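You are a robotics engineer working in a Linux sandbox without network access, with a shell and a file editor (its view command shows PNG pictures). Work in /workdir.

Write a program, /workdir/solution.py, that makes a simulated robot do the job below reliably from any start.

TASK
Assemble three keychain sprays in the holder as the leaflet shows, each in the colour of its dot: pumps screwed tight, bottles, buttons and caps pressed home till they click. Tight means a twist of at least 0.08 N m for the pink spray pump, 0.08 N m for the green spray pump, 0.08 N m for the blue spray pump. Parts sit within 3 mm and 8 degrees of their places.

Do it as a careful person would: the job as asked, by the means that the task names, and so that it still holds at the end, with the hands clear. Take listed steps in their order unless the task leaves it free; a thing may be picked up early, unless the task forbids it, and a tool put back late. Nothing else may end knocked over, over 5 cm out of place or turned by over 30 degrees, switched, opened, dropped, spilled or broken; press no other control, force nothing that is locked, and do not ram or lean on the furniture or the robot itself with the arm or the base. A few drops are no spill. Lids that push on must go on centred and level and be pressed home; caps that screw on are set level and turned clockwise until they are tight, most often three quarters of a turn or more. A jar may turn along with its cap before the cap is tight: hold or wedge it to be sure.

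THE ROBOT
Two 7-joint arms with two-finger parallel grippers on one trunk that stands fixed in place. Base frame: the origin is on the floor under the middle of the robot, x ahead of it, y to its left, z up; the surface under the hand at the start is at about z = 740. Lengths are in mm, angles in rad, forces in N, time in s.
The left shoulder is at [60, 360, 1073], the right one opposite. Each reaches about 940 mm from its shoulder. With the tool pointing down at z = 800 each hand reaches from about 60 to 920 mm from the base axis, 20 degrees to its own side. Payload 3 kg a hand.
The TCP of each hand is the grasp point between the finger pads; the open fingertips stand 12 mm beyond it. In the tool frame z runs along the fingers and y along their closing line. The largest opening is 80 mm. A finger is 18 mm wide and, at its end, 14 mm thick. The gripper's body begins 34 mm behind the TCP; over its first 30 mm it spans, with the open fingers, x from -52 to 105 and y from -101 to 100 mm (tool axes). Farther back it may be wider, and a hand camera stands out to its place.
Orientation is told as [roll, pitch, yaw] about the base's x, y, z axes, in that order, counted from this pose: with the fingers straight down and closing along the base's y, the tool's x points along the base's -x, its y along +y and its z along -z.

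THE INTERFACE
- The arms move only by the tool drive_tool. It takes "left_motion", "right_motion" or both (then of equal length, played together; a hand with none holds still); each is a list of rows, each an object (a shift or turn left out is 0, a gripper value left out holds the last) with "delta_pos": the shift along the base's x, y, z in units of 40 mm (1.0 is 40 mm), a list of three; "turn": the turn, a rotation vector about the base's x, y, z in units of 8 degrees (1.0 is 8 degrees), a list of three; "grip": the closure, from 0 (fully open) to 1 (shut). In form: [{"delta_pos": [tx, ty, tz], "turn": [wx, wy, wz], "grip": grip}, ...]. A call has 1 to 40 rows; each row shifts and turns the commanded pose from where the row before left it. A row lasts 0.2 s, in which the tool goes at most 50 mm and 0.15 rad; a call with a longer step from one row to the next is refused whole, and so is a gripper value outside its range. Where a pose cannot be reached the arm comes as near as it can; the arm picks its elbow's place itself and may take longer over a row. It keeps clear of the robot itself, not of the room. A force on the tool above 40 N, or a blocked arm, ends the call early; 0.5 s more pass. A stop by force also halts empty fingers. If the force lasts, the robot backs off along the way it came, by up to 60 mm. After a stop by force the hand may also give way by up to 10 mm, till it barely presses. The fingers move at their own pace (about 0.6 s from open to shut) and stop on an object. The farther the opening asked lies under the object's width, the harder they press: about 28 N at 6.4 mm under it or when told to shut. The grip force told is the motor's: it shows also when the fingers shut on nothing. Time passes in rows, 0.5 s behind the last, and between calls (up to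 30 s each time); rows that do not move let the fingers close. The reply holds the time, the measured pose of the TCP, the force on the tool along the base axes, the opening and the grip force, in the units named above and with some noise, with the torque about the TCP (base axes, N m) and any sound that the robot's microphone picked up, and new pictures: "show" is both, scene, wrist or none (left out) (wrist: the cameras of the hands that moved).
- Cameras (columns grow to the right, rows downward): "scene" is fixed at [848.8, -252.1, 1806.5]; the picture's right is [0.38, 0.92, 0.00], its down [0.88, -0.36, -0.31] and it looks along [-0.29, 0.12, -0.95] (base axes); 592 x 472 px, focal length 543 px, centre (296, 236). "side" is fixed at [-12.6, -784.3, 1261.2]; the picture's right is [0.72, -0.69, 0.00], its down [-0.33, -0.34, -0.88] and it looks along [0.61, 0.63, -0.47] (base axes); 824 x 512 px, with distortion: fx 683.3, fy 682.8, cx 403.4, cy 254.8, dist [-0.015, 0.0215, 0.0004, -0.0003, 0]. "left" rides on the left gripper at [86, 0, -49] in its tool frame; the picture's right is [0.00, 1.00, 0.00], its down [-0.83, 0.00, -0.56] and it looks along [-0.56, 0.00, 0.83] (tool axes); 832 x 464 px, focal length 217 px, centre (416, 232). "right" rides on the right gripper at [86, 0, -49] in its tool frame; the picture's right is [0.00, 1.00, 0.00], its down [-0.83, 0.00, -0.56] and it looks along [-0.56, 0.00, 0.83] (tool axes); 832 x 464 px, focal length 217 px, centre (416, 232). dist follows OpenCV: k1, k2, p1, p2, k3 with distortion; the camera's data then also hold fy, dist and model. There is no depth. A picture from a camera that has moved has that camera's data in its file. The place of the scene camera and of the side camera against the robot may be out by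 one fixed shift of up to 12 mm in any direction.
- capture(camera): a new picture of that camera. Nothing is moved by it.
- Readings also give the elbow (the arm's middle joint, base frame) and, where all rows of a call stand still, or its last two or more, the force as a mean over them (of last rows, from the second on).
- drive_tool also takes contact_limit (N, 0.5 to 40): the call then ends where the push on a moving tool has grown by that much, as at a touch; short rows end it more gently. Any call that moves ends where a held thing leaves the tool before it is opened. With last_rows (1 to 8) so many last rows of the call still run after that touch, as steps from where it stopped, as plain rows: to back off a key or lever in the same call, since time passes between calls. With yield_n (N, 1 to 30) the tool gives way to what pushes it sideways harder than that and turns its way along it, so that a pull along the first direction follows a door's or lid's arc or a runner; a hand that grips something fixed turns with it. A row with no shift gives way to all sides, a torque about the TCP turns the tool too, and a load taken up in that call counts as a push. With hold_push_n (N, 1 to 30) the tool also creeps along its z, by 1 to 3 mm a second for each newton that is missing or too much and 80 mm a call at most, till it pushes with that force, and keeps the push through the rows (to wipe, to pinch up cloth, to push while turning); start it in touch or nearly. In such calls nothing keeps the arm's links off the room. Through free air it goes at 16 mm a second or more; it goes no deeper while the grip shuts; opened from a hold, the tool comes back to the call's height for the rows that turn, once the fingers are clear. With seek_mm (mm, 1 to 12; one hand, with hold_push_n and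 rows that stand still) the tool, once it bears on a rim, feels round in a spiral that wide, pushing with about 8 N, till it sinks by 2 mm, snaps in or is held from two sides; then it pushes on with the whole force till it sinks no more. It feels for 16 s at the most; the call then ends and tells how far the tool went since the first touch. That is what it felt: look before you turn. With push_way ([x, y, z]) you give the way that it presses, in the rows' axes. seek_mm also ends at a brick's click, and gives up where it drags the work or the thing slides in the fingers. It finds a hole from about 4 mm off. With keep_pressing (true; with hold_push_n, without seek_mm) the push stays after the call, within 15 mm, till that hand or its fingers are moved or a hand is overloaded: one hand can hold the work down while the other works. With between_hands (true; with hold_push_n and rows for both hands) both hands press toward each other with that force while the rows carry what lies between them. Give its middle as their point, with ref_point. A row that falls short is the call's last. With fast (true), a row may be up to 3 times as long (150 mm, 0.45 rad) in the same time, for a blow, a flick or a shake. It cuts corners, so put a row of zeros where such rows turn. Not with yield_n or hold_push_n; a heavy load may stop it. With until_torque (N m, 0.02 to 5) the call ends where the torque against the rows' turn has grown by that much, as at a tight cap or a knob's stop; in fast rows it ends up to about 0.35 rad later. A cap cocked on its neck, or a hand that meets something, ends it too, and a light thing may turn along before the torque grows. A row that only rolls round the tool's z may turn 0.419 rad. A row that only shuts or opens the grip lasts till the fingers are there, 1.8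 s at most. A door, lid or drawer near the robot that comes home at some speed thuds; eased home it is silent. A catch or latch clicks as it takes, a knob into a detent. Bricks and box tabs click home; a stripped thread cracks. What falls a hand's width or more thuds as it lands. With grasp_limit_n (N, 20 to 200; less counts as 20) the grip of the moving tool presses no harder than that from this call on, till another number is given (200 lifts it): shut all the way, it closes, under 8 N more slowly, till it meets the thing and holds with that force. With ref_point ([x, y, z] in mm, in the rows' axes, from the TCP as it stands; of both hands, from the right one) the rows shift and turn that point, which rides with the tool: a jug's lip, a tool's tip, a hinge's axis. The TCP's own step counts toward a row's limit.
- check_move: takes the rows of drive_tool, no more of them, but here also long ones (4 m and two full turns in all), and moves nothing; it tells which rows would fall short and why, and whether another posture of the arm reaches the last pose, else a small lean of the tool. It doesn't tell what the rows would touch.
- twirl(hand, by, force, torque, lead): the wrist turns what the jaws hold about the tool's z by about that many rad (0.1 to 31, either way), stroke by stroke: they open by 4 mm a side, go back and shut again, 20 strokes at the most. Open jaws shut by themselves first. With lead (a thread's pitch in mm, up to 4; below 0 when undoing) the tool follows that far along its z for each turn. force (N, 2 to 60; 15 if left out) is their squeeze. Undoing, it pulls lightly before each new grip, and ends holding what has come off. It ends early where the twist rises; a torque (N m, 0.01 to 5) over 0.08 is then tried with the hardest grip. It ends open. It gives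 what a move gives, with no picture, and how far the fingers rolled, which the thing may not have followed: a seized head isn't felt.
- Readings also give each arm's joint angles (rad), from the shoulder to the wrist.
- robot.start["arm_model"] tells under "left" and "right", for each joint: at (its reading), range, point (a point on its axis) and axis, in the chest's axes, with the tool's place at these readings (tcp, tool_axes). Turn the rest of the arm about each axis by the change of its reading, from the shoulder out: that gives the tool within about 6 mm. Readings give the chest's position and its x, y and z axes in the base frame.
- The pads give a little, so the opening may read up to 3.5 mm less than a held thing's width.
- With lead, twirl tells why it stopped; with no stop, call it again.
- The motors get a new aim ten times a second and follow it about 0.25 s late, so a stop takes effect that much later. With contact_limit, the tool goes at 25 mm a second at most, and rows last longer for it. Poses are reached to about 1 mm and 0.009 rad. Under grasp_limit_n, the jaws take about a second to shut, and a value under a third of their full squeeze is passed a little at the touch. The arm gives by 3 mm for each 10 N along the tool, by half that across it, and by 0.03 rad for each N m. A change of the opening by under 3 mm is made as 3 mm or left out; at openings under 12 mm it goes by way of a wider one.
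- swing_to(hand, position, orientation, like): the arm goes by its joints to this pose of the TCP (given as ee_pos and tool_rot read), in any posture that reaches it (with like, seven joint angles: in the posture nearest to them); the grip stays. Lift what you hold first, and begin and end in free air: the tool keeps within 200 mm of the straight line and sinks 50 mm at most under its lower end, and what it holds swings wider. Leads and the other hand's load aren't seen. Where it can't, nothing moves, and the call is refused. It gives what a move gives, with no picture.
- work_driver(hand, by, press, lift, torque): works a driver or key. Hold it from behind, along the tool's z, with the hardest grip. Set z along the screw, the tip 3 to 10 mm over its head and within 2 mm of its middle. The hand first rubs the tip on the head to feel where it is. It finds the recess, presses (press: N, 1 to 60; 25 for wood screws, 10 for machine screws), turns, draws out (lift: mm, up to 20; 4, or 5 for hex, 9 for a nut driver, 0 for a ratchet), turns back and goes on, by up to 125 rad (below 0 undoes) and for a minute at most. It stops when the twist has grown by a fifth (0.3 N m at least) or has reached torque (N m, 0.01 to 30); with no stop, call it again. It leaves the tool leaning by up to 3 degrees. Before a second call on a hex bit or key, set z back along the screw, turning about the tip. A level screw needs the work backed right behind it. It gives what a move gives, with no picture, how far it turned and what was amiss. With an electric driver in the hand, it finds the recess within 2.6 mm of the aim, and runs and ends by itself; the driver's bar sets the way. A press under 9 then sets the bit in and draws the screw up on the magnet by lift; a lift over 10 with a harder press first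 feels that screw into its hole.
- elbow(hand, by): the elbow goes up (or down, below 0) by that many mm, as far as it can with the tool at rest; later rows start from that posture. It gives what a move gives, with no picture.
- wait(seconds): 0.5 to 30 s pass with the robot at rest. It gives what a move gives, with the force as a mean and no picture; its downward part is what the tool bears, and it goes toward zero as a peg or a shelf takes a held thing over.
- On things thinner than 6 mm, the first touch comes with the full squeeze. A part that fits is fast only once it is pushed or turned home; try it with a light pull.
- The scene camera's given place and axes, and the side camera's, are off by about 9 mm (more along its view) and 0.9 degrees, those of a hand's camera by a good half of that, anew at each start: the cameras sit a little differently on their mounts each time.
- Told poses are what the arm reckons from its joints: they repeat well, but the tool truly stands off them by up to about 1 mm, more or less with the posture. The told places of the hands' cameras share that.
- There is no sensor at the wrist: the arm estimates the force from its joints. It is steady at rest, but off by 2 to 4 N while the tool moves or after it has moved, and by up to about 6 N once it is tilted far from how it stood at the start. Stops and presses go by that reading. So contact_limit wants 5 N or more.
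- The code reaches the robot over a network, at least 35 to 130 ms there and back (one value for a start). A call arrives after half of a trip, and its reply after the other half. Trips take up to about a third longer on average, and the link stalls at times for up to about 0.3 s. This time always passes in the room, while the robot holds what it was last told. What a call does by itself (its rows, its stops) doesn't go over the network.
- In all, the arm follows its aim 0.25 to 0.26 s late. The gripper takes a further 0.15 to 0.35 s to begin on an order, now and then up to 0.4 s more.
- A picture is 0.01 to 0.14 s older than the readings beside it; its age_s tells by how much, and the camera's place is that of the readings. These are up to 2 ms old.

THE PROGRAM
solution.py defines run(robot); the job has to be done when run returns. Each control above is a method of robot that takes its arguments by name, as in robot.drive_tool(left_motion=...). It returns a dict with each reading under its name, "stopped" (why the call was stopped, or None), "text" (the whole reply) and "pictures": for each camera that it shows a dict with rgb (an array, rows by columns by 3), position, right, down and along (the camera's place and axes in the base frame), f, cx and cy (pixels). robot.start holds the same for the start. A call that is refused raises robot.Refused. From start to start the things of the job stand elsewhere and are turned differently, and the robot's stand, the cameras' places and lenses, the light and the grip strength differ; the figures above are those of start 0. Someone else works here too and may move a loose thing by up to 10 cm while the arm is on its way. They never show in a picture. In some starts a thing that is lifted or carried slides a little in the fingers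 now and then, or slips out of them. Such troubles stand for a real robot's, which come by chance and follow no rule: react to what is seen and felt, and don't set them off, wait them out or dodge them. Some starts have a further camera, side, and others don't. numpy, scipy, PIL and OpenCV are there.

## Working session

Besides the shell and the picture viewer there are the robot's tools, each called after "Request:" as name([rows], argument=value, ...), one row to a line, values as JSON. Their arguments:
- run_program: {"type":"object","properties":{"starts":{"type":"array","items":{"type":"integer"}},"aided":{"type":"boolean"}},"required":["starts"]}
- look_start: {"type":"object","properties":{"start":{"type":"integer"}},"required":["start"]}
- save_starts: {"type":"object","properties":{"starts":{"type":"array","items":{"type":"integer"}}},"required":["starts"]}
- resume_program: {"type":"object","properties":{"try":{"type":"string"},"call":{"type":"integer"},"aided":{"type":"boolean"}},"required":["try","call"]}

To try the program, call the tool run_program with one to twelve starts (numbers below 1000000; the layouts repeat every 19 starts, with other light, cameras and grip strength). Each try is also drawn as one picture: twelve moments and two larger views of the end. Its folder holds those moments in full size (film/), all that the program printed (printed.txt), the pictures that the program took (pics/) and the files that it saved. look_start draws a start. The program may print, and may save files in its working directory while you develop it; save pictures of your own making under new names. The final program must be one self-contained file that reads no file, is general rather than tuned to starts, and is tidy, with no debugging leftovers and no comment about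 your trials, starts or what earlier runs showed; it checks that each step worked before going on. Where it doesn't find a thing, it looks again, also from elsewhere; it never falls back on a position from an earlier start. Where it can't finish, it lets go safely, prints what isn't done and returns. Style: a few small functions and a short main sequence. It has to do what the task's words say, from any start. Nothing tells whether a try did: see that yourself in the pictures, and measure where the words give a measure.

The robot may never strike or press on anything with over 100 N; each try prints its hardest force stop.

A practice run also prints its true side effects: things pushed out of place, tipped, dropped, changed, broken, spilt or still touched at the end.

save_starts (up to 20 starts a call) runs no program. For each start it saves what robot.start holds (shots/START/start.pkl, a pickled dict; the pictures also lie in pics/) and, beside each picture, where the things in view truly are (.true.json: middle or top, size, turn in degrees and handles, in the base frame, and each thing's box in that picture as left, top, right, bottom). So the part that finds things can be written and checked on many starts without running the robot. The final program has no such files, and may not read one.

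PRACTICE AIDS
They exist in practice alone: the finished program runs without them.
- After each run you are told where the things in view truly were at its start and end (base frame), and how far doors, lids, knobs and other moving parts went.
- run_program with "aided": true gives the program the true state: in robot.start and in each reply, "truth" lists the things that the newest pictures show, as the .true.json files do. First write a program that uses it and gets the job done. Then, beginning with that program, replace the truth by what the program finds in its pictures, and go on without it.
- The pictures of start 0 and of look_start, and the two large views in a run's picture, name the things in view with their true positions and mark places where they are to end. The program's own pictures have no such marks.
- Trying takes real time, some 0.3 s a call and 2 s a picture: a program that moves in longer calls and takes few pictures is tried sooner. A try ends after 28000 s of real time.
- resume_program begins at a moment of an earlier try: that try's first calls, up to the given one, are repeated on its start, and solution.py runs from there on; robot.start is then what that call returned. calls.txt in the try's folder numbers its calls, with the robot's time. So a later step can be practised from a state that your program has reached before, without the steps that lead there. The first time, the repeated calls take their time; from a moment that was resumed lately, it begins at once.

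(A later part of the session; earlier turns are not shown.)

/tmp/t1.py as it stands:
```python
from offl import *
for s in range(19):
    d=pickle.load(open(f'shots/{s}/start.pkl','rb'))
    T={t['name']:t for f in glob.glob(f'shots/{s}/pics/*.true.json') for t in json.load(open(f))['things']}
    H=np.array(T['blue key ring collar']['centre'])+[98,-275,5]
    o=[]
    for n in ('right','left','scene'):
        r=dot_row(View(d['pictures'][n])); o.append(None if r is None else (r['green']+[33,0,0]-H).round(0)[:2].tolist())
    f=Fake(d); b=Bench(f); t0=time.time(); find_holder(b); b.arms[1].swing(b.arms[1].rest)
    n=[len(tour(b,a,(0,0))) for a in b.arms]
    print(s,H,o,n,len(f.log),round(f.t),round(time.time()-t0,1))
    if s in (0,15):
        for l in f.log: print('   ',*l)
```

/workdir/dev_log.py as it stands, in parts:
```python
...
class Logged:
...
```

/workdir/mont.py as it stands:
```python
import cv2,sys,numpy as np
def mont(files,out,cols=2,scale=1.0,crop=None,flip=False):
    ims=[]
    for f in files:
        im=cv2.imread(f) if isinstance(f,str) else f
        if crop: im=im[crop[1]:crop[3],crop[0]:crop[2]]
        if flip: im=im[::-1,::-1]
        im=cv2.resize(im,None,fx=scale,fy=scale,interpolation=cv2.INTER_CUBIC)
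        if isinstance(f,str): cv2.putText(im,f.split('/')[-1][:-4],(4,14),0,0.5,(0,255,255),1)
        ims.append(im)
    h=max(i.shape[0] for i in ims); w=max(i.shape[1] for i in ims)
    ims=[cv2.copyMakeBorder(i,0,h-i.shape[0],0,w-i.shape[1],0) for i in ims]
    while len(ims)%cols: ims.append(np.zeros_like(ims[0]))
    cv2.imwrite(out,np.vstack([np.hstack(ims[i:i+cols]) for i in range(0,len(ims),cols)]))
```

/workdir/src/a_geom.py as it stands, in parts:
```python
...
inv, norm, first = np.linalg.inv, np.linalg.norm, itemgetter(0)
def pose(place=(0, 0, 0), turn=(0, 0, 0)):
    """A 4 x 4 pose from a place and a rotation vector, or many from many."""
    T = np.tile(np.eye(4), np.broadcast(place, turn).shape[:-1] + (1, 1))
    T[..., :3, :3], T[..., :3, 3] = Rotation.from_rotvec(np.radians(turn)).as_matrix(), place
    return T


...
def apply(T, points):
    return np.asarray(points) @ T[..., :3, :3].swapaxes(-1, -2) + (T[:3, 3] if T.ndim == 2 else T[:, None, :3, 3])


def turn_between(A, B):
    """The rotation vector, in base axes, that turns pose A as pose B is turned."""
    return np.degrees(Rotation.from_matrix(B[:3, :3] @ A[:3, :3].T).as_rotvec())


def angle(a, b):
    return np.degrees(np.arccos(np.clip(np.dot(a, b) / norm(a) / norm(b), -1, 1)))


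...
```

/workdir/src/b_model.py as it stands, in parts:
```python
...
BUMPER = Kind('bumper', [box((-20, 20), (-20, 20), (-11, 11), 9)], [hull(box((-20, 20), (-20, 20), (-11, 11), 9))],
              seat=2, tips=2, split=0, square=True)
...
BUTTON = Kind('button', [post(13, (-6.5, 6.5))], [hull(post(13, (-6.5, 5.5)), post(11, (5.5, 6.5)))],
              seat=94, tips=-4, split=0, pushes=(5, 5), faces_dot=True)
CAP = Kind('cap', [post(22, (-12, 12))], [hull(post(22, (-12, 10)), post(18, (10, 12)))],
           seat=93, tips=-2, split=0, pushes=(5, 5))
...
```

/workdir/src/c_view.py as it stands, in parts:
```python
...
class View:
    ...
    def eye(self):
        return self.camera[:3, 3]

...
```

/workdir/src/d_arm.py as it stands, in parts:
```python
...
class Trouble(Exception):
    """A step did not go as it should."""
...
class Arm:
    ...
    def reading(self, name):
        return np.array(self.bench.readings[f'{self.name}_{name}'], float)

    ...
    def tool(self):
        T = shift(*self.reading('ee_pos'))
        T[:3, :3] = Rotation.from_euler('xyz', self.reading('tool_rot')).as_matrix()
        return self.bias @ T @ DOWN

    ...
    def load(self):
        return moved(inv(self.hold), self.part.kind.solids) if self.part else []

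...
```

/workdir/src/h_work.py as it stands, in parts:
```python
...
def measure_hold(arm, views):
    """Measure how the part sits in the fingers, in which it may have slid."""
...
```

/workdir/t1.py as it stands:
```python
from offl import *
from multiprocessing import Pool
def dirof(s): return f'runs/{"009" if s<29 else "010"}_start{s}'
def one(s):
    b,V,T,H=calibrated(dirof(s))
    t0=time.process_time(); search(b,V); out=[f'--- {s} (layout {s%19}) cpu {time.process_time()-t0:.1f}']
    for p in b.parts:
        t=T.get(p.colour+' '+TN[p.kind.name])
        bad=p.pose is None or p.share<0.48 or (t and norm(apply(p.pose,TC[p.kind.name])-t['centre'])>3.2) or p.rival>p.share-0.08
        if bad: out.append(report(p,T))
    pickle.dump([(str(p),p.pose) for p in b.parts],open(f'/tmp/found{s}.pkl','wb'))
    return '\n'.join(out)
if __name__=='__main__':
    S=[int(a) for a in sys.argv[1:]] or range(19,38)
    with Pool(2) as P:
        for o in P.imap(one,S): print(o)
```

```bash
cd /workdir; cat src/e_bench.py src/f_grasp.py
```

```text
# ------------------------------------------------------------------ the bench

class Bench:
    """The robot's two arms and what is known about the things in front of them."""

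    def __init__(self, robot):
        self.robot, self.readings = robot, dict(robot.start)
        self.arms = [Arm(self, 'left'), Arm(self, 'right')]
        self.holder, self.dots = None, {}
        self.floor = self.fixtures = self.furniture = self.screens = []
        self.surveys = self.clicks = 0
        self.parts = [Part(kind, colour) for kind in KINDS for colour in COLOURS]

    def other(self, arm):
        return self.arms[arm is self.arms[0]]

    def nearest_arms(self, part):
        return sorted(self.arms, key=lambda arm: -arm.side * part.pose[1, 3])

    def things(self, but=None):
        """What stands on or round the table."""
        return self.fixtures + [s for part in self.parts if part is not but for s in part.solids()]

    def obstacles(self, arm):
        return self.floor + self.things() + self.other(arm).body()

    def seat(self, part):
        return self.holder @ shift(0, self.dots[part.colour][1], part.kind.seat) @ spin(z=180)

    def round(self, part):
        """What may hide the part in a picture, each solid with its colour."""
        return ([(None, s) for s in self.screens] +
                [(p.colour, s) for p in self.parts if p is not part for s in p.solids()[:len(p.kind.shapes)]])

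    def set_holder(self, holder):
        self.holder = holder
        self.floor, self.fixtures = moved(holder, [TABLE, MAT]), moved(holder, [HOLDER, WALL] + RACK + LEAFLET + CLUTTER + POSTS)
        self.furniture, self.screens = self.floor + self.fixtures, moved(holder, [HOLDER] + RACK + LEAFLET + CLUTTER)


def find_holder(bench):
    """Find the row of dots in the first pictures, or else in new ones from higher up."""
    def views():
        pictures = bench.robot.start['pictures']
        yield from (View(pictures[name]) for name in ('right', 'left', 'scene'))
        for (x, y), arm in product(((480, 180), (400, 260), (560, 160)), bench.arms):
            arm.swing(shift(x, arm.side * y, 1020) @ DOWN)
            yield arm.look()

    row = next(filter(None, map(dot_row, views())), None)
    if row is None:
        raise Trouble('the holder was not found')
    order = sorted(COLOURS, key=lambda colour: row[colour][1])
    along = row[order[2]] - row[order[0]]
    bench.set_holder(pose(row[order[1]], (0, 0, -np.degrees(np.arctan2(along[0], along[1])))) @ shift(x=DOT_TO_POCKET))
    bench.dots = {colour: (-DOT_TO_POCKET, DOT_PITCH * i, 0) for i, colour in enumerate(order, -1)}


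def tour(bench, arm):
    """Pictures of the arm's half of the bench and of the holder, from all sides and each time from a little elsewhere."""
    views, (dx, dy, height) = [], ((0, 0, 180), (25, 40, 200), (-20, -30, 195))[bench.surveys % 3]
    bench.other(arm).park()
    arm.grip(80)
    for x, y, yaw in ((-170, 270, 0), (-150, 0, 0), (-40, -120, 65), (160, 250, 180), (100, 430, -85), (-70, 190, -65)):
        eye = shift(x + dx, arm.side * (y + dy), height)
        for more in (0, 25, -25, 50, -50):
            goal = bench.holder @ eye @ spin(z=arm.side * (yaw + more)) @ shift(x=86) @ DOWN
            if room([goal], 80, bench.obstacles(arm)) > 12 and arm.posture(goal)[0] is not None:
                arm.swing(goal)
                views.append(arm.look())
                break
    return views


def measure_holder(bench, tours):
    """Calibrate both hand cameras on the holder's dots, and make the arms agree on where it stands."""
    found = [calibrate(views, bench.holder, bench.dots) for views in tours]
    if any(result is None for result in found):
        raise Trouble("the holder's dots were not seen well enough")
    (_, left), (_, right) = found
    bench.set_holder(pose((left + right)[:3, 3] / 2, turn_between(left, right) / 2) @ shift(*-left[:3, 3]) @ left)
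    for arm, views, (fix, holder) in zip(bench.arms, tours, found):
        arm.fix, arm.bias = fix, shift(*(bench.holder - holder)[:3, 3])
        arm.white = np.median([view.white for view in views], axis=0)
        for view in views:
            view.camera = arm.bias @ view.camera


def survey(bench):
    """Look over the whole bench and find every part that is not fitted yet."""
    if bench.holder is None:
        find_holder(bench)
    tours = [tour(bench, arm) for arm in bench.arms]
    bench.surveys += 1
    if bench.arms[0].white is None:
        measure_holder(bench, tours)
    for part in bench.parts:
        part.pose = part.pose if part.fitted else None
    search(bench, tours[0] + tours[1])


# ------------------------------------------------------------------ choosing a grasp

# The use is to 'fit' the part, to 'pass' it to the other hand, or only to 'move' it to where it can be taken better.
# reach is the open tool's pose in the part's frame, and hold the same once the fingers have shut.
Grasp = namedtuple('Grasp', 'cost use reach hold opening')
APPROACH = 45
TUBE = 3.3


def from_top(tips, roll):
    return spin(z=roll) @ shift(z=tips + 12) @ DOWN


def rolls(kind):
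    return range(0, 360, 90 if kind.square else 10)


@cache
def square_grasps(kind):
    """The grasps that hold a part squarely: from its top to fit it, and from its side or foot to pass it on."""
    found = [(0.4 * higher, 'fit', from_top(kind.tips + higher, roll), kind.width)
             for roll in rolls(kind) for higher in ((0,) if kind is COLLAR else (0, 4))]
    for roll, lean, (depth, cost) in product(rolls(kind), range(75, 181, 15), ((9, 0), (5, 0.3), (3, 1.2))):
        hold = spin(z=roll) @ spin(y=-lean) @ DOWN @ shift(z=depth - 12)
        top = apply(hold, [(-9, 0, 12), (9, 0, 12)])[:, 2].max()
        for lower in {PUMP: (0, 15), COLLAR: ()}.get(kind, [0]):
            found.append((2 + cost + abs(lean - 90) / 60 + lower / 15, 'pass', shift(z=kind.split - lower - top) @ hold,
                          TUBE if kind is PUMP else kind.width))
    return [Grasp(cost + tight, use, hold, hold, max(width + spare, 13))
            for cost, use, hold, width in found for spare, tight in ((14, 0), (8, 1))]


def handles(kind):
    """Where a part can be pinched at all: a cost, a frame whose y is the closing line, and whether it may roll."""
    half = kind.solids[0].half
    spots = [(abs(share), share * half[2]) for share in (-0.6, 0, 0.6)]
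    spots += {PUMP: [(0.5, -28), (1, -40), (1.5, -52), (2, -64)], BOTTLE: [(1, 44)]}.get(kind, [])
    found = [(cost, shift(z=z) @ spin(z=roll), not kind.square) for cost, z in spots for roll in rolls(kind)[::1 if kind.square else 3]]
    if kind not in (BOTTLE, COLLAR):
        points = [(7, 0, 3)] if kind is PUMP else [(0, 0, 0), (half[0] - 4, 0, 0)]
        found += [(1 + point[0] / half[0], spin(z=roll) @ shift(*point) @ spin(x=side), False)
                  for point in points for roll in range(0, 360, 30) for side in (90, -90)]
    return map(np.array, zip(*found))


def crowding(bench, part, tools, openings):
    """A cost, for each of many poses of the hand, of leaning and of coming near things; high where it would touch."""
    tips = ROUGH_FINGERS + np.sign(ROUGH_FINGERS) * (0, 0.5, 0) * np.reshape(openings, (-1, 1, 1))
    hand = np.concatenate([apply(tools, ROUGH_PALM), apply(tools, tips)], 1)
    gap, over = gap_to(hand, bench.things(part), 12), gap_to(hand, bench.floor, 2)
    faults = np.clip([3 - gap, 1.3 - over, 40 * (tools[:, 2, 2] + 0.6)], 0, None).sum(0)
    return 5 * (1 + tools[:, 2, 2]) + 5 * np.exp(-np.maximum(gap, 0) / 4) + 3 * faults


def square_options(bench, part):
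    grasps = [grasp for grasp in square_grasps(part.kind) if part.pose[2, :3] @ grasp.reach[:3, 2] < -0.6]
    if not grasps:
        return []
    costs, _, reaches, _, openings = map(np.array, zip(*grasps))
    costs += crowding(bench, part, part.pose @ reaches, openings)
    return [grasp._replace(cost=cost) for cost, grasp in zip(costs, grasps) if cost < 7]


def loose_options(bench, part):
    """Grasps for a part in a tight corner, found by trial; the fingers may meet it askew and draw it in as they shut."""
    base, frames, rolling = handles(part.kind)
    own, random = skin(part.kind.solids, part.kind.width / 7), np.random.default_rng(bench.surveys)
    low, high = np.array([(-20, -1000, -6, 2.5, -40, -33), (20, 1000, 6, 9, 40, 33)])

    def build(i, x):
        roll, lean, aside, depth, skew, offset = x.T
        hold = frames[i] @ spin(z=roll * rolling[i]) @ spin(y=lean) @ DOWN @ shift(aside, 0, depth - 12)
        return hold @ spin(z=skew) @ shift(y=offset), hold

    def rate(i, x):
        reach, hold = build(i, x)
        between = apply(inv(reach), own)
        swept = (np.abs(between[..., 0]) < 11) & (between[..., 2] < 14)
        opening = np.maximum(2 * (np.abs(between[..., 1]) * swept).max(1) + 9, 13)
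        sunk = -gap_to(apply(part.pose @ reach @ inv(hold), own[::7]), bench.floor + bench.things(part), 0)
        cost = (base[i] + (x[:, 2] / 6) ** 2 + ((9 - x[:, 3]) / 5) ** 2 + np.abs(x[:, 4]) / 15 + np.abs(x[:, 5]) / 12
                + 3 * np.clip([sunk - 4, opening - 79], 0, None).sum(0))
        return cost + crowding(bench, part, part.pose @ reach, opening), opening

    i, x = random.integers(len(frames), size=20000), random.uniform(low, high, (20000, 6))
    x[:, 4:] *= random.random((len(x), 2)) < 0.6
    down = np.flatnonzero((part.pose @ build(i, x)[0])[:, 2, 2] < -0.65)[:2000]
    costs = rate(i[down], x[down])[0]
    keep = np.argsort(costs)[:200]
    i, x, costs = i[down][keep], x[down][keep], costs[keep]
    for scale in np.geomspace(1.5, 0.25, 50):
        step = random.normal(size=x.shape) * (7, 7, 3, 2, 10, 8) * scale * (random.random(x.shape) < 0.5)
        tried = np.clip(x + step, low, high)
        new = rate(i, tried)[0]
        x[new < costs], costs = tried[new < costs], np.minimum(new, costs)
    return [Grasp(cost, 'move', reach, hold, opening)
            for cost, reach, hold, opening in zip(costs, *build(i, x), rate(i, x)[1]) if cost < 14 and opening <= 80]


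@cache
def hand_skin(opening):
    return np.concatenate([skin(fingers(opening), 4), PALM_SKIN])


def room(tools, opening, solids, within=15):
    """The least gap between the solids and the hand in these poses."""
    return gap_to(apply(np.array(tools), hand_skin(round(opening))), solids, within).min()


def can_reach(arm, part, tool, opening, back=APPROACH):
    """Whether the hand can come along its fingers to a pose by the part."""
    way, solids = tool @ shift(z=-np.linspace(0, back, 6)), arm.bench.things(part)
    return (room(way[:1], opening, arm.bench.floor, 1) > 0.7 and room(way, opening, solids, 3) > 2 and
            room(way[-1:], opening, solids, 7) > 6.5 and arm.reaches(way[0]) and arm.reaches(way[-1]))


def way_out(bench, part, tool, hold, width):
    """The poses by which a part is taken into the open: straight back, or sideways from under something."""
    solids, load = bench.things(part), skin(moved(inv(hold), part.kind.solids), 4)
    for back, far, heading in product((14, 35), (0, 35, 70), range(0, 360, 45)):
        start = tool @ shift(z=-back)
        aside = shift(*spin(z=heading)[:3, 0] * far) @ start
        way = np.array([start + (aside - start) * share for share in (0.25, 0.5, 0.75)] + list(shift(z=np.arange(0, 76, 15)) @ aside))
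        if (far or not heading) and gap_to(apply(way, load), solids, 2).min() > 1.5 and room(way, width, solids, 2) > 1.5:
            return [start] + [aside] * (far > 0) + [shift(z=50) @ aside]


def best_seat(arm, part, hold):
    """The part's pose on its seat, turned as suits the hand best; or None."""
    seats = arm.bench.seat(part) @ spin(z=np.arange(0, 1 if part.kind.faces_dot else 360, 90))
    costs = crowding(arm.bench, part, seats @ hold, part.kind.width + 12) + [arm.bother(seat @ hold) for seat in seats]
    return next((seat for seat in seats[np.argsort(costs)] if can_reach(arm, part, seat @ hold, part.kind.width + 12, 70)), None)


def meeting(giver, part, hold):
    """Where the hands pass a part over the mat, both leaning alike: the giver's pose and the taker's hold; or None."""
    bench, kind = giver.bench, part.kind
    taker, solids = bench.other(giver), bench.floor + bench.things(part)
    lean = spin(x=taker.side * angle(hold[:3, 2], (0, 0, -1)) / 2) @ spin(z=taker.side * 90) @ DOWN
    take = min([from_top(max(kind.tips, kind.split + 1.5), roll) for roll in rolls(kind)],
               key=lambda take: (lean @ inv(hold) @ take)[0, 0])
    if room([take], kind.width + 10, moved(hold, PALM + fingers(TUBE if kind is PUMP else kind.width)), 1) < 0.4:
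        return None
    for z, x, y in product((100, 130, 160, 200), (-80, -120, -30), (0, -80, 80)):
        give = shift(bench.holder[0, 3] + x, y, HOLDER_TOP + z) @ lean
        where = give @ inv(hold)
        poses = where @ take, give, where @ take @ shift(z=-APPROACH), give @ shift(z=-APPROACH)
        if room(poses, kind.width + 10, solids) > 12 and gap_to(skin(moved(where, kind.solids), 6), solids) > 15:
            if taker.reaches(poses[0]) and giver.reaches(give) and taker.reaches(poses[2]):
                return give, take


def workable(arm, part, grasp):
    """Whether the arm can take the part so, bring it out, and do with it what the grasp is for."""
    tool = part.pose @ grasp.reach
    if (room([grasp.reach], grasp.opening, part.kind.solids, 1) < 0.5 or not can_reach(arm, part, tool, grasp.opening)
            or not way_out(arm.bench, part, tool, grasp.hold, min(grasp.opening, part.kind.width))):
        return False
    if grasp.use == 'pass':
        place = meeting(arm, part, grasp.hold)
        return place is not None and best_seat(arm.bench.other(arm), part, place[1]) is not None
    return grasp.use == 'move' or best_seat(arm, part, grasp.hold) is not None


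def choose(bench, part, grasps):
    """The best arm and grasp, out of some, for the part as it lies; or None."""
    options = [(grasp.cost + handicap + arm.bother(part.pose @ grasp.reach), arm, grasp)
               for arm, handicap in zip(bench.nearest_arms(part), (0, 1.5)) for grasp in grasps
               if norm(part.pose[:3, 3] - arm.joints.points[0]) < 940]
    return next(((arm, grasp) for _, arm, grasp in sorted(options, key=first)[:120] if workable(arm, part, grasp)), None)
```

```bash
cd /workdir; cat src/g_look.py src/h_work.py; cat offl.py
```

```text
# ------------------------------------------------------------------ looking closely

def resting(kind, T):
    """The pose, turned about the part's middle, in which it would lie still on a level surface."""
    heading = np.degrees(np.arctan2(T[2, 1], T[2, 0]))
    ways = [spin(z=round(heading / 90) * 90 if kind.square else heading)[:3, 0]] * (kind is not COLLAR)
    ways += [(0, 0, 1)] * (kind is not PUMP) + [(0, 0, -1)] * (kind not in (PUMP, BOTTLE))
    up = T[:3, :3] @ max(ways, key=T[2, :3].dot)
    axis = np.cross(up, (0, 0, 1))
    return pose(T[:3, 3], axis / (norm(axis) + 1e-9) * angle(up, (0, 0, 1))) @ shift(*-T[:3, 3]) @ T


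def settle(bench, part, views):
    """Fit the part to the views as lying flat on the mat or the table, where it nearly does."""
    kind = part.kind
    if not kind.square and abs(part.pose[2, 2]) < 0.8:
        part.pose = part.pose @ spin(z=np.degrees(np.arctan2(part.pose[2, 1], part.pose[2, 0])))
    level = resting(kind, part.pose)
    if norm(turn_between(part.pose, level)) < min(12, 4 + 50 / kind.solids[0].half[2]):
        bottom = apply(level, corners(kind.solids[0]))[:, 2].min()
        drop = min([bottom - s.pose[2, 3] - s.half[2] for s in bench.floor], key=abs)
        part.pose = shift(z=-drop * (abs(drop) < 3)) @ level
        fit(part, views, bench.round(part), slack=(9, 9, 0.01 if abs(drop) < 3 else 9, 0.01, 0.01, 9), reaches=(4, 3))


def viewpoints(arm, part, views):
    """Poses of the tool from which its camera has a close view of the part that is unlike those taken; best first."""
    middle, now = part.pose[:3, 3], arm.tool
    points, blockers = apply(part.pose, corners(part.kind.solids[0])[::3]), [s for _, s in arm.bench.round(part)]
    options = []
    for yaw, height, back in product(range(0, 360, 20), (40, 70, 100, 135), (0, 45, -45)):
        tool = shift(*middle) @ spin(z=yaw) @ shift(-back, 0, height + part.kind.width / 2) @ DOWN
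        way = (tool @ arm.mount)[:3, 3] - middle
        alike = sum(np.exp(-(angle(way, view.eye - middle) / 50) ** 2) for view in views)
        hidden = in_the_way(points, middle + way, blockers).any(0).mean()
        options.append((norm(way) / 50 + 3 * alike + 4 * hidden + norm(turn_between(now, tool)) / 300 + (back < 0), tool))
    return [tool for _, tool in sorted(options, key=first)]


def another_view(arm, part, views):
    solids = arm.bench.obstacles(arm)
    for tool in viewpoints(arm, part, views):
        if room([tool], 80, solids, 10) > 10 and arm.posture(tool)[1] < 6:
            arm.swing(tool)
            return arm.look()
    raise Trouble(f'there is no view of the {part}')


def is_there(bench, part, views):
    """Whether the part's colour shows where the views see the inside of its main piece."""
    points, blockers = apply(part.pose, 0.75 * corners(part.kind.solids[0])), [s for _, s in bench.round(part)]
    labels = np.concatenate([view.labels_at(view.project(points))[view.sees(points, blockers)] for view in views])
    return len(labels) < 10 or np.mean(labels == COLOURS.index(part.colour)) > 0.55


def nozzle(bench, part, views):
    """The button's pose with its pale nozzle on its x side and toward its top, or None if the views don't show it."""
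    turns = part.pose @ spin(z=np.arange(0, 360, 2))
    spots = apply(turns, [(6.5, 0, z) for z in (2.2, 2.8, 3.4, -2.2, -2.8, -3.4)])
    total, weight = np.zeros((2, len(turns)))
    for view in views:
        ways = view.eye - spots[:, 1]
        facing = (ways * turns[:, :3, 0]).sum(1) / norm(ways, axis=1)
        seen = view.sees(spots.reshape(-1, 3), [s for _, s in bench.round(part)]).reshape(-1, 6).all(1)
        counts = seen * np.clip(facing - 0.25, 0, None)
        upper, lower = view.richness(spots, part.colour).reshape(-1, 2, 3).mean(2).T
        total += counts * (lower - upper) / np.maximum(np.maximum(lower, upper), 0.2)
        weight += counts
    pale = total / (weight + 0.04)
    peak = np.argmax(np.abs(pale))
    nozzle.info = round(pale[peak], 2)
    if abs(pale[peak]) > 0.5:
        near = np.arange(-14, 15)
        share = np.clip(pale[(peak + near) % len(pale)] / pale[peak] - 0.5, 0, None)
        return turns[peak] @ spin(z=2 * near @ share / share.sum()) @ spin(x=180 * (pale[peak] < 0))


def orient(arm, part, views):
    """Settle which end of the part is its top and where a button's nozzle points; tell whether that is sure."""
    if part.kind is not BUTTON:
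        return True
    while (found := nozzle(arm.bench, part, views)) is None and len(views) < 5:
        views.append(another_view(arm, part, views))
        settle(arm.bench, part, views)
    if found is not None:
        part.pose = found
        settle(arm.bench, part, views)
    return found is not None


def inspect(arm, part):
    """Measure from close by how the part lies, following it if it has been moved, and return the views."""
    bench = arm.bench
    bench.other(arm).park()
    arm.grip(80)
    for _ in range(2):
        views = [another_view(arm, part, [])]
        views.append(another_view(arm, part, views))
        middle, starts = part.pose[:3, 3], [part.pose]
        if part.kind in (BUTTON, CAP):
            starts += [shift(*middle)] + [pose(middle, (0, 0, yaw)) @ spin(y=90) for yaw in range(0, 180, 30)]
        share, found = max([trial(part, T, views, bench.round(part)) for T in starts], key=first)
        if part.kind in (BUTTON, CAP) and found[:3, 2] @ part.pose[:3, 2] < 0:
            found = found @ spin(x=180)
        part.pose, part.share = found, share
        if share > 0.35 and is_there(bench, part, views):
            settle(bench, part, views)
            return views
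        part.pose = None
        search(bench, views)
        if part.pose is None:
            break
    raise Trouble(f'the {part} is not where it was')


# ------------------------------------------------------------------ handling a part

def close_in(arm, goal):
    """Bring the open hand round a part, gently, and give up if it meets something on the way."""
    arm.line(goal @ shift(z=-APPROACH + 12))
    arm.line(goal, 25, contact_limit=7)
    if norm((arm.tool - goal)[:3, 3]) > 3.5:
        raise Trouble(f'the {arm.name} hand met something')


def take(arm, part, grasp, views):
    """Pick the part up, after a last look from just over it."""
    bench = arm.bench
    bench.other(arm).park()
    arm.grip(grasp.opening)
    arm.swing(part.pose @ grasp.reach @ shift(z=-APPROACH))
    view = arm.look()
    if not is_there(bench, part, [view]):
        raise Trouble(f'the {part} has been moved')
    settle(bench, part, views + [view])
    tool = part.pose @ grasp.reach
    way = way_out(bench, part, tool, grasp.hold, min(grasp.opening, part.kind.width))
    close_in(arm, tool)
    width = TUBE if grasp.use == 'pass' and part.kind is PUMP else part.kind.width
    arm.pinch(part, grasp.hold @ inv(tool) @ arm.tool, *((0, grasp.opening - 5) if grasp.use == 'move' else (width, width)))
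    for T in way or [tool @ shift(z=-APPROACH)]:
        arm.line(T, 70)


def measure_hold(arm, views):
    """Measure how the part sits in the fingers, in which it may have slid."""
    held = Part(arm.part.kind, arm.part.colour, arm.tool @ inv(arm.hold))
    before = arm.hold
    share = fit(held, views, arm.bench.round(arm.part), slack=(3, 0.5, 3, 0.2, 3, 3 if held.kind is COLLAR else 0.2),
                axes=arm.tool[:3, :3], reaches=(9, 7, 5, 3, 3))
    measure_hold.info = share, inv(held.pose) @ arm.tool


def hand_over(giver):
    """Pass the held part to the other hand, which takes it from its top."""
    part, taker = giver.part, giver.bench.other(giver)
    place = meeting(giver, part, giver.hold)
    if place is None:
        raise Trouble(f'there is no room to pass the {part} on')
    give, hold = place
    giver.swing(give)
    taker.grip(part.kind.width + 10)
    taker.swing(give @ inv(giver.hold) @ hold @ shift(z=-APPROACH))
    views = [giver.look(), taker.look()]
    views[1].hand = views[1].hand + views[0].hand
    measure_hold(giver, views)
    goal = giver.tool @ inv(giver.hold) @ hold
    close_in(taker, goal)
    taker.pinch(part, hold @ shift(z=(inv(goal) @ taker.tool)[2, 3]), part.kind.width, part.kind.width)
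    giver.let_go()
    giver.line(giver.tool @ shift(z=-APPROACH))
    giver.park()
    return taker


def handy(bench, part, where):
    """Whether the part, lying so, could be taken squarely when its turn comes and the stacks have grown."""
    poses = [other.pose for other in bench.parts]
    for other in bench.parts:
        if KINDS.index(other.kind) <= KINDS.index(part.kind):
            other.pose = where if other is part else bench.seat(other)
    plan = choose(bench, part, [grasp for grasp in square_options(bench, part) if grasp.cost < 5])
    for other, T in zip(bench.parts, poses):
        other.pose = T
    return plan is not None


def free_places(arm):
    """Poses in which the held part could rest on the mat, the roomiest first."""
    bench, kind = arm.bench, arm.part.kind
    spots = apply(bench.holder, np.mgrid[-130:50:15, -360:361:15, -19:-18].reshape(3, -1).T)
    tall = bench.screens + [s for part in bench.parts for s in moved(bench.seat(part), part.kind.solids)]
    merit = (np.minimum(distance(spots + (0, 0, 10), bench.things()), 70) + 0.4 * np.minimum(distance(spots, tall), 110)
             - 0.04 * np.abs(spots[:, 1] - arm.side * 170))
    attitudes = [resting(kind, T @ inv(arm.hold)) for T in (arm.tool, DOWN)] + [spin(y=45) @ DOWN @ inv(arm.hold)]
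    for attitude in attitudes:
        attitude[:3, 3] = 0
        points, left = apply(attitude, skin(kind.solids, 3)), merit.copy()
        lifted = shift(*-(points.min(0) + points.max(0))[:2] / 2, -points[:, 2].min()) @ attitude
        for _ in range(6 * ((attitude @ arm.hold)[2, 2] < -0.55)):
            spot = spots[np.argmax(left)]
            left[norm(spots - spot, axis=1) < 50] = -np.inf
            poses = shift(*spot) @ spin(z=np.arange(0, 360, 30)) @ lifted
            yield from sorted(poses, key=lambda T: arm.bother(T @ arm.hold) - 0.5 * T[0, 2])


def set_down(arm):
    """Put the held part on a free spot, if possible one from which it can be taken well."""
    bench, part, hold = arm.bench, arm.part, arm.hold
    places = list(islice((T for T in free_places(arm) if gap_to(apply(T, skin(part.kind.solids, 5)), bench.things()) > 12
                          and can_reach(arm, part, shift(z=1) @ T @ hold, min(arm.width + 12, 80))), 16))
    if not places:
        raise Trouble(f'there is no room to put the {part} down')
    where = next((T for T in places if handy(bench, part, T)), places[0])
    arm.swing(shift(z=55) @ where @ hold)
    arm.line(shift(z=20) @ where @ hold)
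    lower(arm, where @ hold, 1.5)
    part.pose = arm.tool @ inv(hold)
    arm.let_go()
    arm.line(arm.tool @ shift(z=-APPROACH))


def pick(bench, part, squarely=True):
    """Measure the part and take it as well as it can be taken: the arm, and what its grasp is good for."""
    arm = bench.nearest_arms(part)[0]
    views = inspect(arm, part)
    plan = squarely and orient(arm, part, views) and choose(bench, part, square_options(bench, part))
    plan = plan or choose(bench, part, loose_options(bench, part))
    if not plan:
        raise Trouble(f'there is no way to take the {part}')
    take(plan[0], part, plan[1], views)
    return plan[0], plan[1].use


def fetch(bench, part):
    """Get the part into a hand that holds it from its top, and return that arm."""
    for _ in range(5):
        arm, use = pick(bench, part)
        if use == 'pass':
            arm = hand_over(arm)
        if use == 'fit' or use == 'pass' and part.kind is not BUTTON:
            return arm
        set_down(arm)
    raise Trouble(f'the {part} could not be brought upright')


# ------------------------------------------------------------------ fitting a part

TORQUE = 0.13       # N m, well over what counts as tight
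PITCH, THREAD = 3, 6


def lower(arm, goal, beyond=5):
    """Lower the held part till it touches, and tell how far over the goal it then is."""
    if not arm.line(shift(z=10) @ goal, 25, contact_limit=6):
        arm.line(shift(z=-beyond) @ goal, 10, contact_limit=6)
    return (arm.tool - goal)[2, 3]


def feel_in(arm, goal):
    """Lower the part onto its seat, feeling round if it lands on a rim, and tell whether it is on."""
    rests = 4.5 + THREAD * (arm.part.kind is PUMP)
    if lower(arm, goal) > rests:
        arm.drive([{}] * 3, hold_push_n=8, seek_mm=4)
    return (arm.tool - goal)[2, 3] < rests


def press_home(arm, clicks):
    for push in arm.part.kind.pushes:
        if arm.bench.clicks == clicks:
            arm.line(shift(z=-2 - push / 2) @ arm.tool, 10, contact_limit=push)
    return arm.bench.clicks > clicks or not arm.part.kind.pushes


def screw_tight(arm, goal):
    """Turn the pump clockwise till the twist is there, and tell whether it has then come down its whole thread."""
    arm.part = None
    for _ in range(3):
        reply = arm.call('twirl', hand=arm.name, by=15, force=20, torque=TORQUE, lead=PITCH)
        if reply['stopped']:
            return 'twist' in reply['stopped'] and (arm.tool - goal)[2, 3] < 4
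    return False


def fit_part(arm):
    """Put the held part on its stack and make it fast."""
    bench, part = arm.bench, arm.part
    seat = best_seat(arm, part, arm.hold)
    if seat is None:
        raise Trouble(f'the {part} cannot be brought to its seat')
    stack = [s for other in bench.parts if other.fitted and other.colour == part.colour for s in other.solids()]
    rise = hull(bench.fixtures[0], *stack)[:, 2].max() - hull(*moved(seat, part.kind.solids))[:, 2].min()
    arm.swing(shift(z=rise + 35) @ seat @ arm.hold)
    for _ in range(3):
        measure_hold(arm, [arm.look()])
        goal, clicks = seat @ arm.hold, bench.clicks
        arm.line(shift(z=rise + 12) @ goal, 80)
        if feel_in(arm, goal) and press_home(arm, clicks):
            break
        arm.line(shift(z=rise + 35) @ goal, 60)
    else:
        raise Trouble(f'the {part} does not go on')
    tight = part.kind is not PUMP or screw_tight(arm, goal)
    arm.let_go(0 if part.kind is PUMP else 12)
    part.pose = seat
    arm.line(shift(z=60) @ arm.tool)
    if not (tight and is_there(bench, part, [arm.look()])):
        raise Trouble(f'the {part} does not sit as it should')
    part.fitted = True


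# ------------------------------------------------------------------ the job

def back_off(arm):
    """Free the hand: draw it back along its fingers, put down what it holds, and park it."""
    if arm.part is None and arm.width < 12:
        arm.grip(14)
    if room([arm.tool], arm.width, arm.bench.obstacles(arm), 30) < 30:
        arm.line(arm.tool @ shift(z=-APPROACH - 15), 60)
    if arm.part:
        set_down(arm)
    arm.park()


def next_step(bench, cleared):
    """Clear one part out of a corner that the stacks would shut, or else fit the next one."""
    loose = [part for part in bench.parts if not part.fitted]
    due = [part for part in loose if part.kind is loose[0].kind and part.pose is not None]
    if not due:
        raise Trouble(f'the {loose[0]} was not found')
    for part in loose:
        if part.pose is not None and part not in cleared:
            cleared.add(part)
            if not handy(bench, part, part.pose):
                return set_down(pick(bench, part, squarely=False)[0])
    part = next((part for part in due if choose(bench, part, square_options(bench, part))), due[0])
    fit_part(fetch(bench, part))


def run(robot):
    bench, cleared = Bench(robot), set()
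    for _ in range(10):
        try:
            for arm in sorted(bench.arms, key=lambda arm: arm.part is not None) if bench.holder is not None else ():
                back_off(arm)
            survey(bench)
            while not all(part.fitted for part in bench.parts):
                next_step(bench, cleared)
            break
        except Trouble as trouble:
            print(f'Trouble: {trouble}')
    for arm in bench.arms:
        back_off(arm)
    print('Not done:', ', '.join(str(part) for part in bench.parts if not part.fitted) or 'nothing')
import pickle,glob,sys,time,numpy as np,cv2,json
from mont import mont
np.set_printoptions(precision=2,suppress=True,linewidth=200)
SRC=''.join(open(f).read() for f in sorted(glob.glob('/workdir/src/*.py')))
open('/tmp/core.py','w').write(SRC)
exec(compile(SRC,'/tmp/core.py','exec'))
def load(d):
    out=[]
    with open(d+'/calls.pkl','rb') as f:
        while True:
            try: n,kw,r=pickle.load(f)
            except Exception: break
            out.append((n,kw,r))
    return out
def dec(p): return {**p,'rgb':cv2.imdecode(p['rgb'],1)} if p['rgb'].ndim<3 else p
class Fake:
    """kinematic stand-in"""
    class Refused(Exception): pass
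    def __init__(s,start): s.start=start; s.st={**start,'text':''}; s.t=0; s.log=[]
    def swing_to(s,hand,position,orientation,like):
        dq=np.abs(np.array(like)-s.st[hand+'_joint angles']).max(); s.t+=dq/.65+.7
        s.log.append((hand,np.round(position),np.round(like,2),round(dq,2)))
        s.st.update({hand+'_ee_pos':position,hand+'_tool_rot':orientation,hand+'_joint angles':like,'stopped':None}); return dict(s.st)
    def capture(s,camera): return {'pictures':s.start['pictures']}
def truth_of(C):
    T={}
    for n,kw,r in C:
        for t in r.get('truth',[]): T[t['name']]=t
    return T
def survey_of(d):
    """bench with holder, and uncalibrated views per arm"""
    C=load(d); st=dict(C[0][2]); st['pictures']={k:dec(p) for k,p in st['pictures'].items()}
    f=Fake(st); b=Bench(f); find_holder(b); V={'left':[],'right':[]}
    for n,kw,r in C:
        if n=='capture':
            f.capture=lambda camera,r=r:{'pictures':{camera:dec(r['pictures'][camera])}}
            a=b.arms[kw['camera']=='right']; V[a.name].append(a.look())
            if len(V['right'])==6: break
    T=truth_of(C[:28]); H=np.array(T['blue key ring collar']['centre'])+[98,-275,5]
    return b,V,T,H
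TN={'bumper':'bottle bumper','bottle':'mini bottle','collar':'key ring collar','pump':'spray pump','button':'spray button','cap':'dust cap'}
TC={'bumper':[0,0,0],'bottle':[0,0,9.5],'collar':[12.5,0,0],'pump':[0,0,-25],'button':[0,0,0],'cap':[0,0,0]}
def calibrated(d):
    b,V,T,H=survey_of(d)
    measure_holder(b,[V['left'],V['right']])
    return b,V['left']+V['right'],T,H
def report(p,T):
    if p.pose is None: return f'{p} MISSING'
    t=T.get(p.colour+' '+TN[p.kind.name]); c=apply(p.pose,TC[p.kind.name]); tilt=angle(p.pose[:3,2],(0,0,1))
    e=c-t['centre'] if t else c
    return f'{str(p):13s} sh {getattr(p,"share",0):.2f} riv {getattr(p,"rival",0):.2f} flip {getattr(p,"flip",0):.2f} err {e.round(1)} tilt {tilt:.0f}/{t["tilt"] if t else "?"}'
def draw(v,solids,im=None,k=1,col=(0,255,255)):
    if im is None: im=cv2.resize(v.rgb[...,::-1],None,fx=k,fy=k,interpolation=cv2.INTER_CUBIC)
    for s in solids:
        X=corners(s)
        if apply(inv(v.camera),X)[:,2].min()<5: continue
        h=cv2.convexHull(np.float32((v.project(X)+.5)*k-.5)); cv2.polylines(im,[np.int32(np.clip(h,-9000,9000)*16)],True,col,1,cv2.LINE_AA,4)
    return im
def crop(v,X,r,k,solids=(),sol2=()):
    u,w=v.project(X); import copy
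    c=copy.copy(v); c.centre=v.centre-[int(u)-r,int(w)-r]
    c.rgb=cv2.warpAffine(v.rgb,np.float32([[1,0,r-int(u)],[0,1,r-int(w)]]),(2*r,2*r))
    return draw(c,sol2,draw(c,solids,k=k),k,(0,0,255))
```

```bash
cd /workdir; ls runs/010_start29; cat > t_full.py <<'EOF'
import sys as _sys
_run = run
_TN={'bumper':'bottle bumper','bottle':'mini bottle','collar':'key ring collar','pump':'spray pump','button':'spray button','cap':'dust cap'}
_TC={'bumper':[0,0,0],'bottle':[0,0,9.5],'collar':[12.5,0,0],'pump':[0,0,-25],'button':[0,0,0],'cap':[0,0,0]}
_G={'truth':{}}
def _ev(*a):
    print(f"{_G['r'].n:4d} {_G['r'].t:6.0f}", *a, file=_G['ev'], flush=True)
def _f(v,n=1): return '['+' '.join(f'{x:.{n}f}' for x in np.ravel(v))+']'
def _err(p,T):
    t=_G['truth'].get(p.colour+' '+_TN[p.kind.name])
    if t is None or T is None: return ''
    s=f"err {_f(apply(T,_TC[p.kind.name])-t['centre'])} tilt {angle(T[:3,2],(0,0,1)):.0f}/{t.get('tilt')}"
    if p.kind.faces_dot: s+=f" yaw {np.degrees(np.arctan2(T[1,0],T[0,0])):.0f}/{t.get('yaw')}"
    return s
_put=Logged.put
def _put2(s,name,kw,r):
    for t in r.get('truth',[]): _G['truth'][t['name']]=t
    _put(s,name,kw,r)
    if name!='start' and 'text' in r:
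        for l in r['text'].split('\n'):
            if 'heard' in l: _ev('      ',l)
        if r.get('stopped'): _ev('      stopped:',r['stopped'][:70])
Logged.put=_put2
_look=Arm.look
def _look2(arm):
    v=_look(arm); f=_sys._getframe(1); tags=[]; part=None
    while f and len(tags)<8:
        tags.append(f.f_code.co_name)
        if part is None and isinstance(f.f_locals.get('part'),Part): part=f.f_locals['part']
        f=f.f_back
    b=arm.bench
    _pickle.dump(dict(n=_G['r'].n,tags=tags,arm=arm.name,camera=v.camera,tool=v.tool,width=arm.width,white=arm.white,part=str(part),
        holds={a.name:(str(a.part),a.hold,a.tool,a.width) for a in b.arms},poses={str(p):(p.pose,p.fitted) for p in b.parts},holder=b.holder,dots=b.dots,
        fix=arm.fix,bias=arm.bias,truth=dict(_G['truth'])),_G['lk']); _G['lk'].flush()
    return v
Arm.look=_look2
def _wrap(name,after):
    fn=globals()[name]
    def w(*a,**k):
        c=_time.process_time()
        r=fn(*a,**k)
        s=after(r,*a,**k)
        if s is not None: _ev(name,s,f'cpu {_time.process_time()-c:.1f}' if _time.process_time()-c>3 else '')
        return r
    w.__dict__=fn.__dict__
    globals()[name]=w
_wrap('survey',lambda r,b:'\n'+'\n'.join(f'         {p} {_f(p.pose[:3,3],0) if p.pose is not None else None} {_err(p,p.pose)}' for p in b.parts if not p.fitted))
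_wrap('inspect',lambda r,arm,p:f'{p} {arm.name} share {p.share:.2f} {_err(p,p.pose)}')
_wrap('orient',lambda r,arm,p,v:f'{p} {r} views {len(v)} {getattr(nozzle,"info","")} {_err(p,p.pose)}' if p.kind in (BUTTON,CAP,BUMPER) else None)
_wrap('take',lambda r,arm,p,g,v:f'{p} {arm.name} {g.use} cost {g.cost:.1f} w {arm.width:.1f}')
_wrap('measure_hold',lambda r,arm,v:f'{arm.part} {arm.name} share {measure_hold.info[0]:.2f} d(tool) {_f((inv(measure_hold.info[2])@measure_hold.info[1])[:3,3])} {_f(turn_between(np.eye(4),inv(measure_hold.info[2])@measure_hold.info[1]))} {_err(arm.part,arm.tool@inv(arm.hold))}')
_wrap('hand_over',lambda r,g:f'{r.part} to {r.name} w {r.width:.1f}')
_wrap('set_down',lambda r,arm:f'{arm.name}')
_wrap('lower',lambda r,arm,g,*a:f'{arm.part} over {r:.1f} F {_f(arm.reading("contact_force"))}')
_wrap('feel_in',lambda r,arm,g:f'{r} {_f((arm.tool-g)[:3,3])}')
_wrap('press_home',lambda r,arm,c:f'{r} F {_f(arm.reading("contact_force"))} z {arm.tool[2,3]:.1f}')
_wrap('screw_tight',lambda r,arm,g:f'{r} {_f((arm.tool-g)[:3,3])}')
_wrap('fit_part',lambda r,arm:'DONE '+' '.join(f'{p} {_err(p,p.pose)}' for p in arm.bench.parts if p.fitted and not getattr(p,'_told',0) and not setattr(p,'_told',1)))
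_init=Trouble.__init__
def _init2(s,*a):
    _init(s,*a); _ev('TROUBLE',*a)
Trouble.__init__=_init2
def run(robot):
    _G.update(r=Logged(robot),ev=open('events.txt','w'),lk=open('looks.pkl','wb'))
    try: _run(_G['r'])
    except Exception:
        _ev(_tb.format_exc()); print(_tb.format_exc()[-600:])
    print('calls',_G['r'].n,'t',_G['r'].t)
EOF
python - <<'EOF'
import re
s=open('/workdir/src/h_work.py').read()
s=s.replace("measure_hold.info = share, inv(held.pose) @ arm.tool","measure_hold.info = share, inv(held.pose) @ arm.tool, before")
open('/workdir/src/h_work.py','w').write(s)
import pickle
f=open('/workdir/runs/010_start29/calls.pkl','rb'); n,k,r=pickle.load(f); print(r['truth'][3])
EOF
```

```text
calls.pkl
calls.txt
film
film.png
pics
printed.txt
solution.py
{'name': 'green key ring collar', 'centre': [593.0, 211.0, 762.0], 'size': [50.0, 26.0, 5.0], 'yaw': -180.0, 'tilt': 0, 'foot_top_z': [760.0, 765.0]}
```

```bash
cd /workdir; cat t5.py; cat > t9.py <<'EOF'
# kinematic dry run of the whole job
import sys
exec(open('offl.py').read())
exec(open('t5.py').read().split('\nfor s in')[0].split('\n',1)[1]) if False else None
EOF
nproc; free -g
```

```text
from offl import *
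from t1 import dirof
from multiprocessing import Pool
def scene(s):
    b,V,T,H=calibrated(dirof(s)); F=dict(pickle.load(open(f'/tmp/found{s}.pkl','rb')))
    for p in b.parts: p.pose=F[str(p)]
    for p in b.parts:
        if p.kind in (BUMPER,BUTTON,CAP) and p.pose[2,2]<-.5: p.pose=p.pose@spin(x=180)
        settle(b,p,V)
    for a in b.arms: a.park()
    return b
def square_plan(b,p): return choose(b,p,square_options(b,p))
def loose_plan(b,p): return choose(b,p,loose_options(b,p))
def desc(p,pl):
    if pl is None: return 'NONE'
    arm,g=pl; tool=p.pose@g.reach; d=inv(g.hold)@g.reach
    return f'{arm.name[0]} {g.use} {g.cost:.1f} tt{angle(tool[:3,2],(0,0,-1)):.0f} sk{turn_between(np.eye(4),d)[2]:.0f} off{norm(d[:3,3]):.0f} o{g.opening:.0f} gap{room([tool],g.opening,arm.bench.things(p)):.0f}'
def one(s):
    b=scene(s); out=[]; t00=time.process_time(); P0={p:p.pose for p in b.parts}; easy=0
    for p in b.parts:
        for q in b.parts: q.pose=b.seat(q) if KINDS.index(q.kind)<KINDS.index(p.kind) or (q.kind is p.kind and q is not p) else P0[q]
        if square_plan(b,p): continue
        for q in b.parts: q.pose=P0[q]
        t0=time.process_time(); pl=loose_plan(b,p); dt=time.process_time()-t0
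        if pl and pl[1].cost<3.3: easy+=1; continue
        out.append(f'   {p} {apply(inv(b.holder),p.pose[:3,3]).round()} t{angle(p.pose[:3,2],(0,0,1)):.0f}: {desc(p,pl)} {dt:.0f}s')
    return '\n'.join([f'--- layout {s%19} cpu {time.process_time()-t00:.0f} easy moves {easy}']+out)
if __name__=='__main__':
    S=[int(a) for a in sys.argv[1:]] or range(19,38)
    with Pool(2) as P:
        for o in P.imap(one,S): print(o,flush=True)
2
               total        used        free      shared  buff/cache   available
Mem:               3           0           3           0           0           3
Swap:              0           0           0
```

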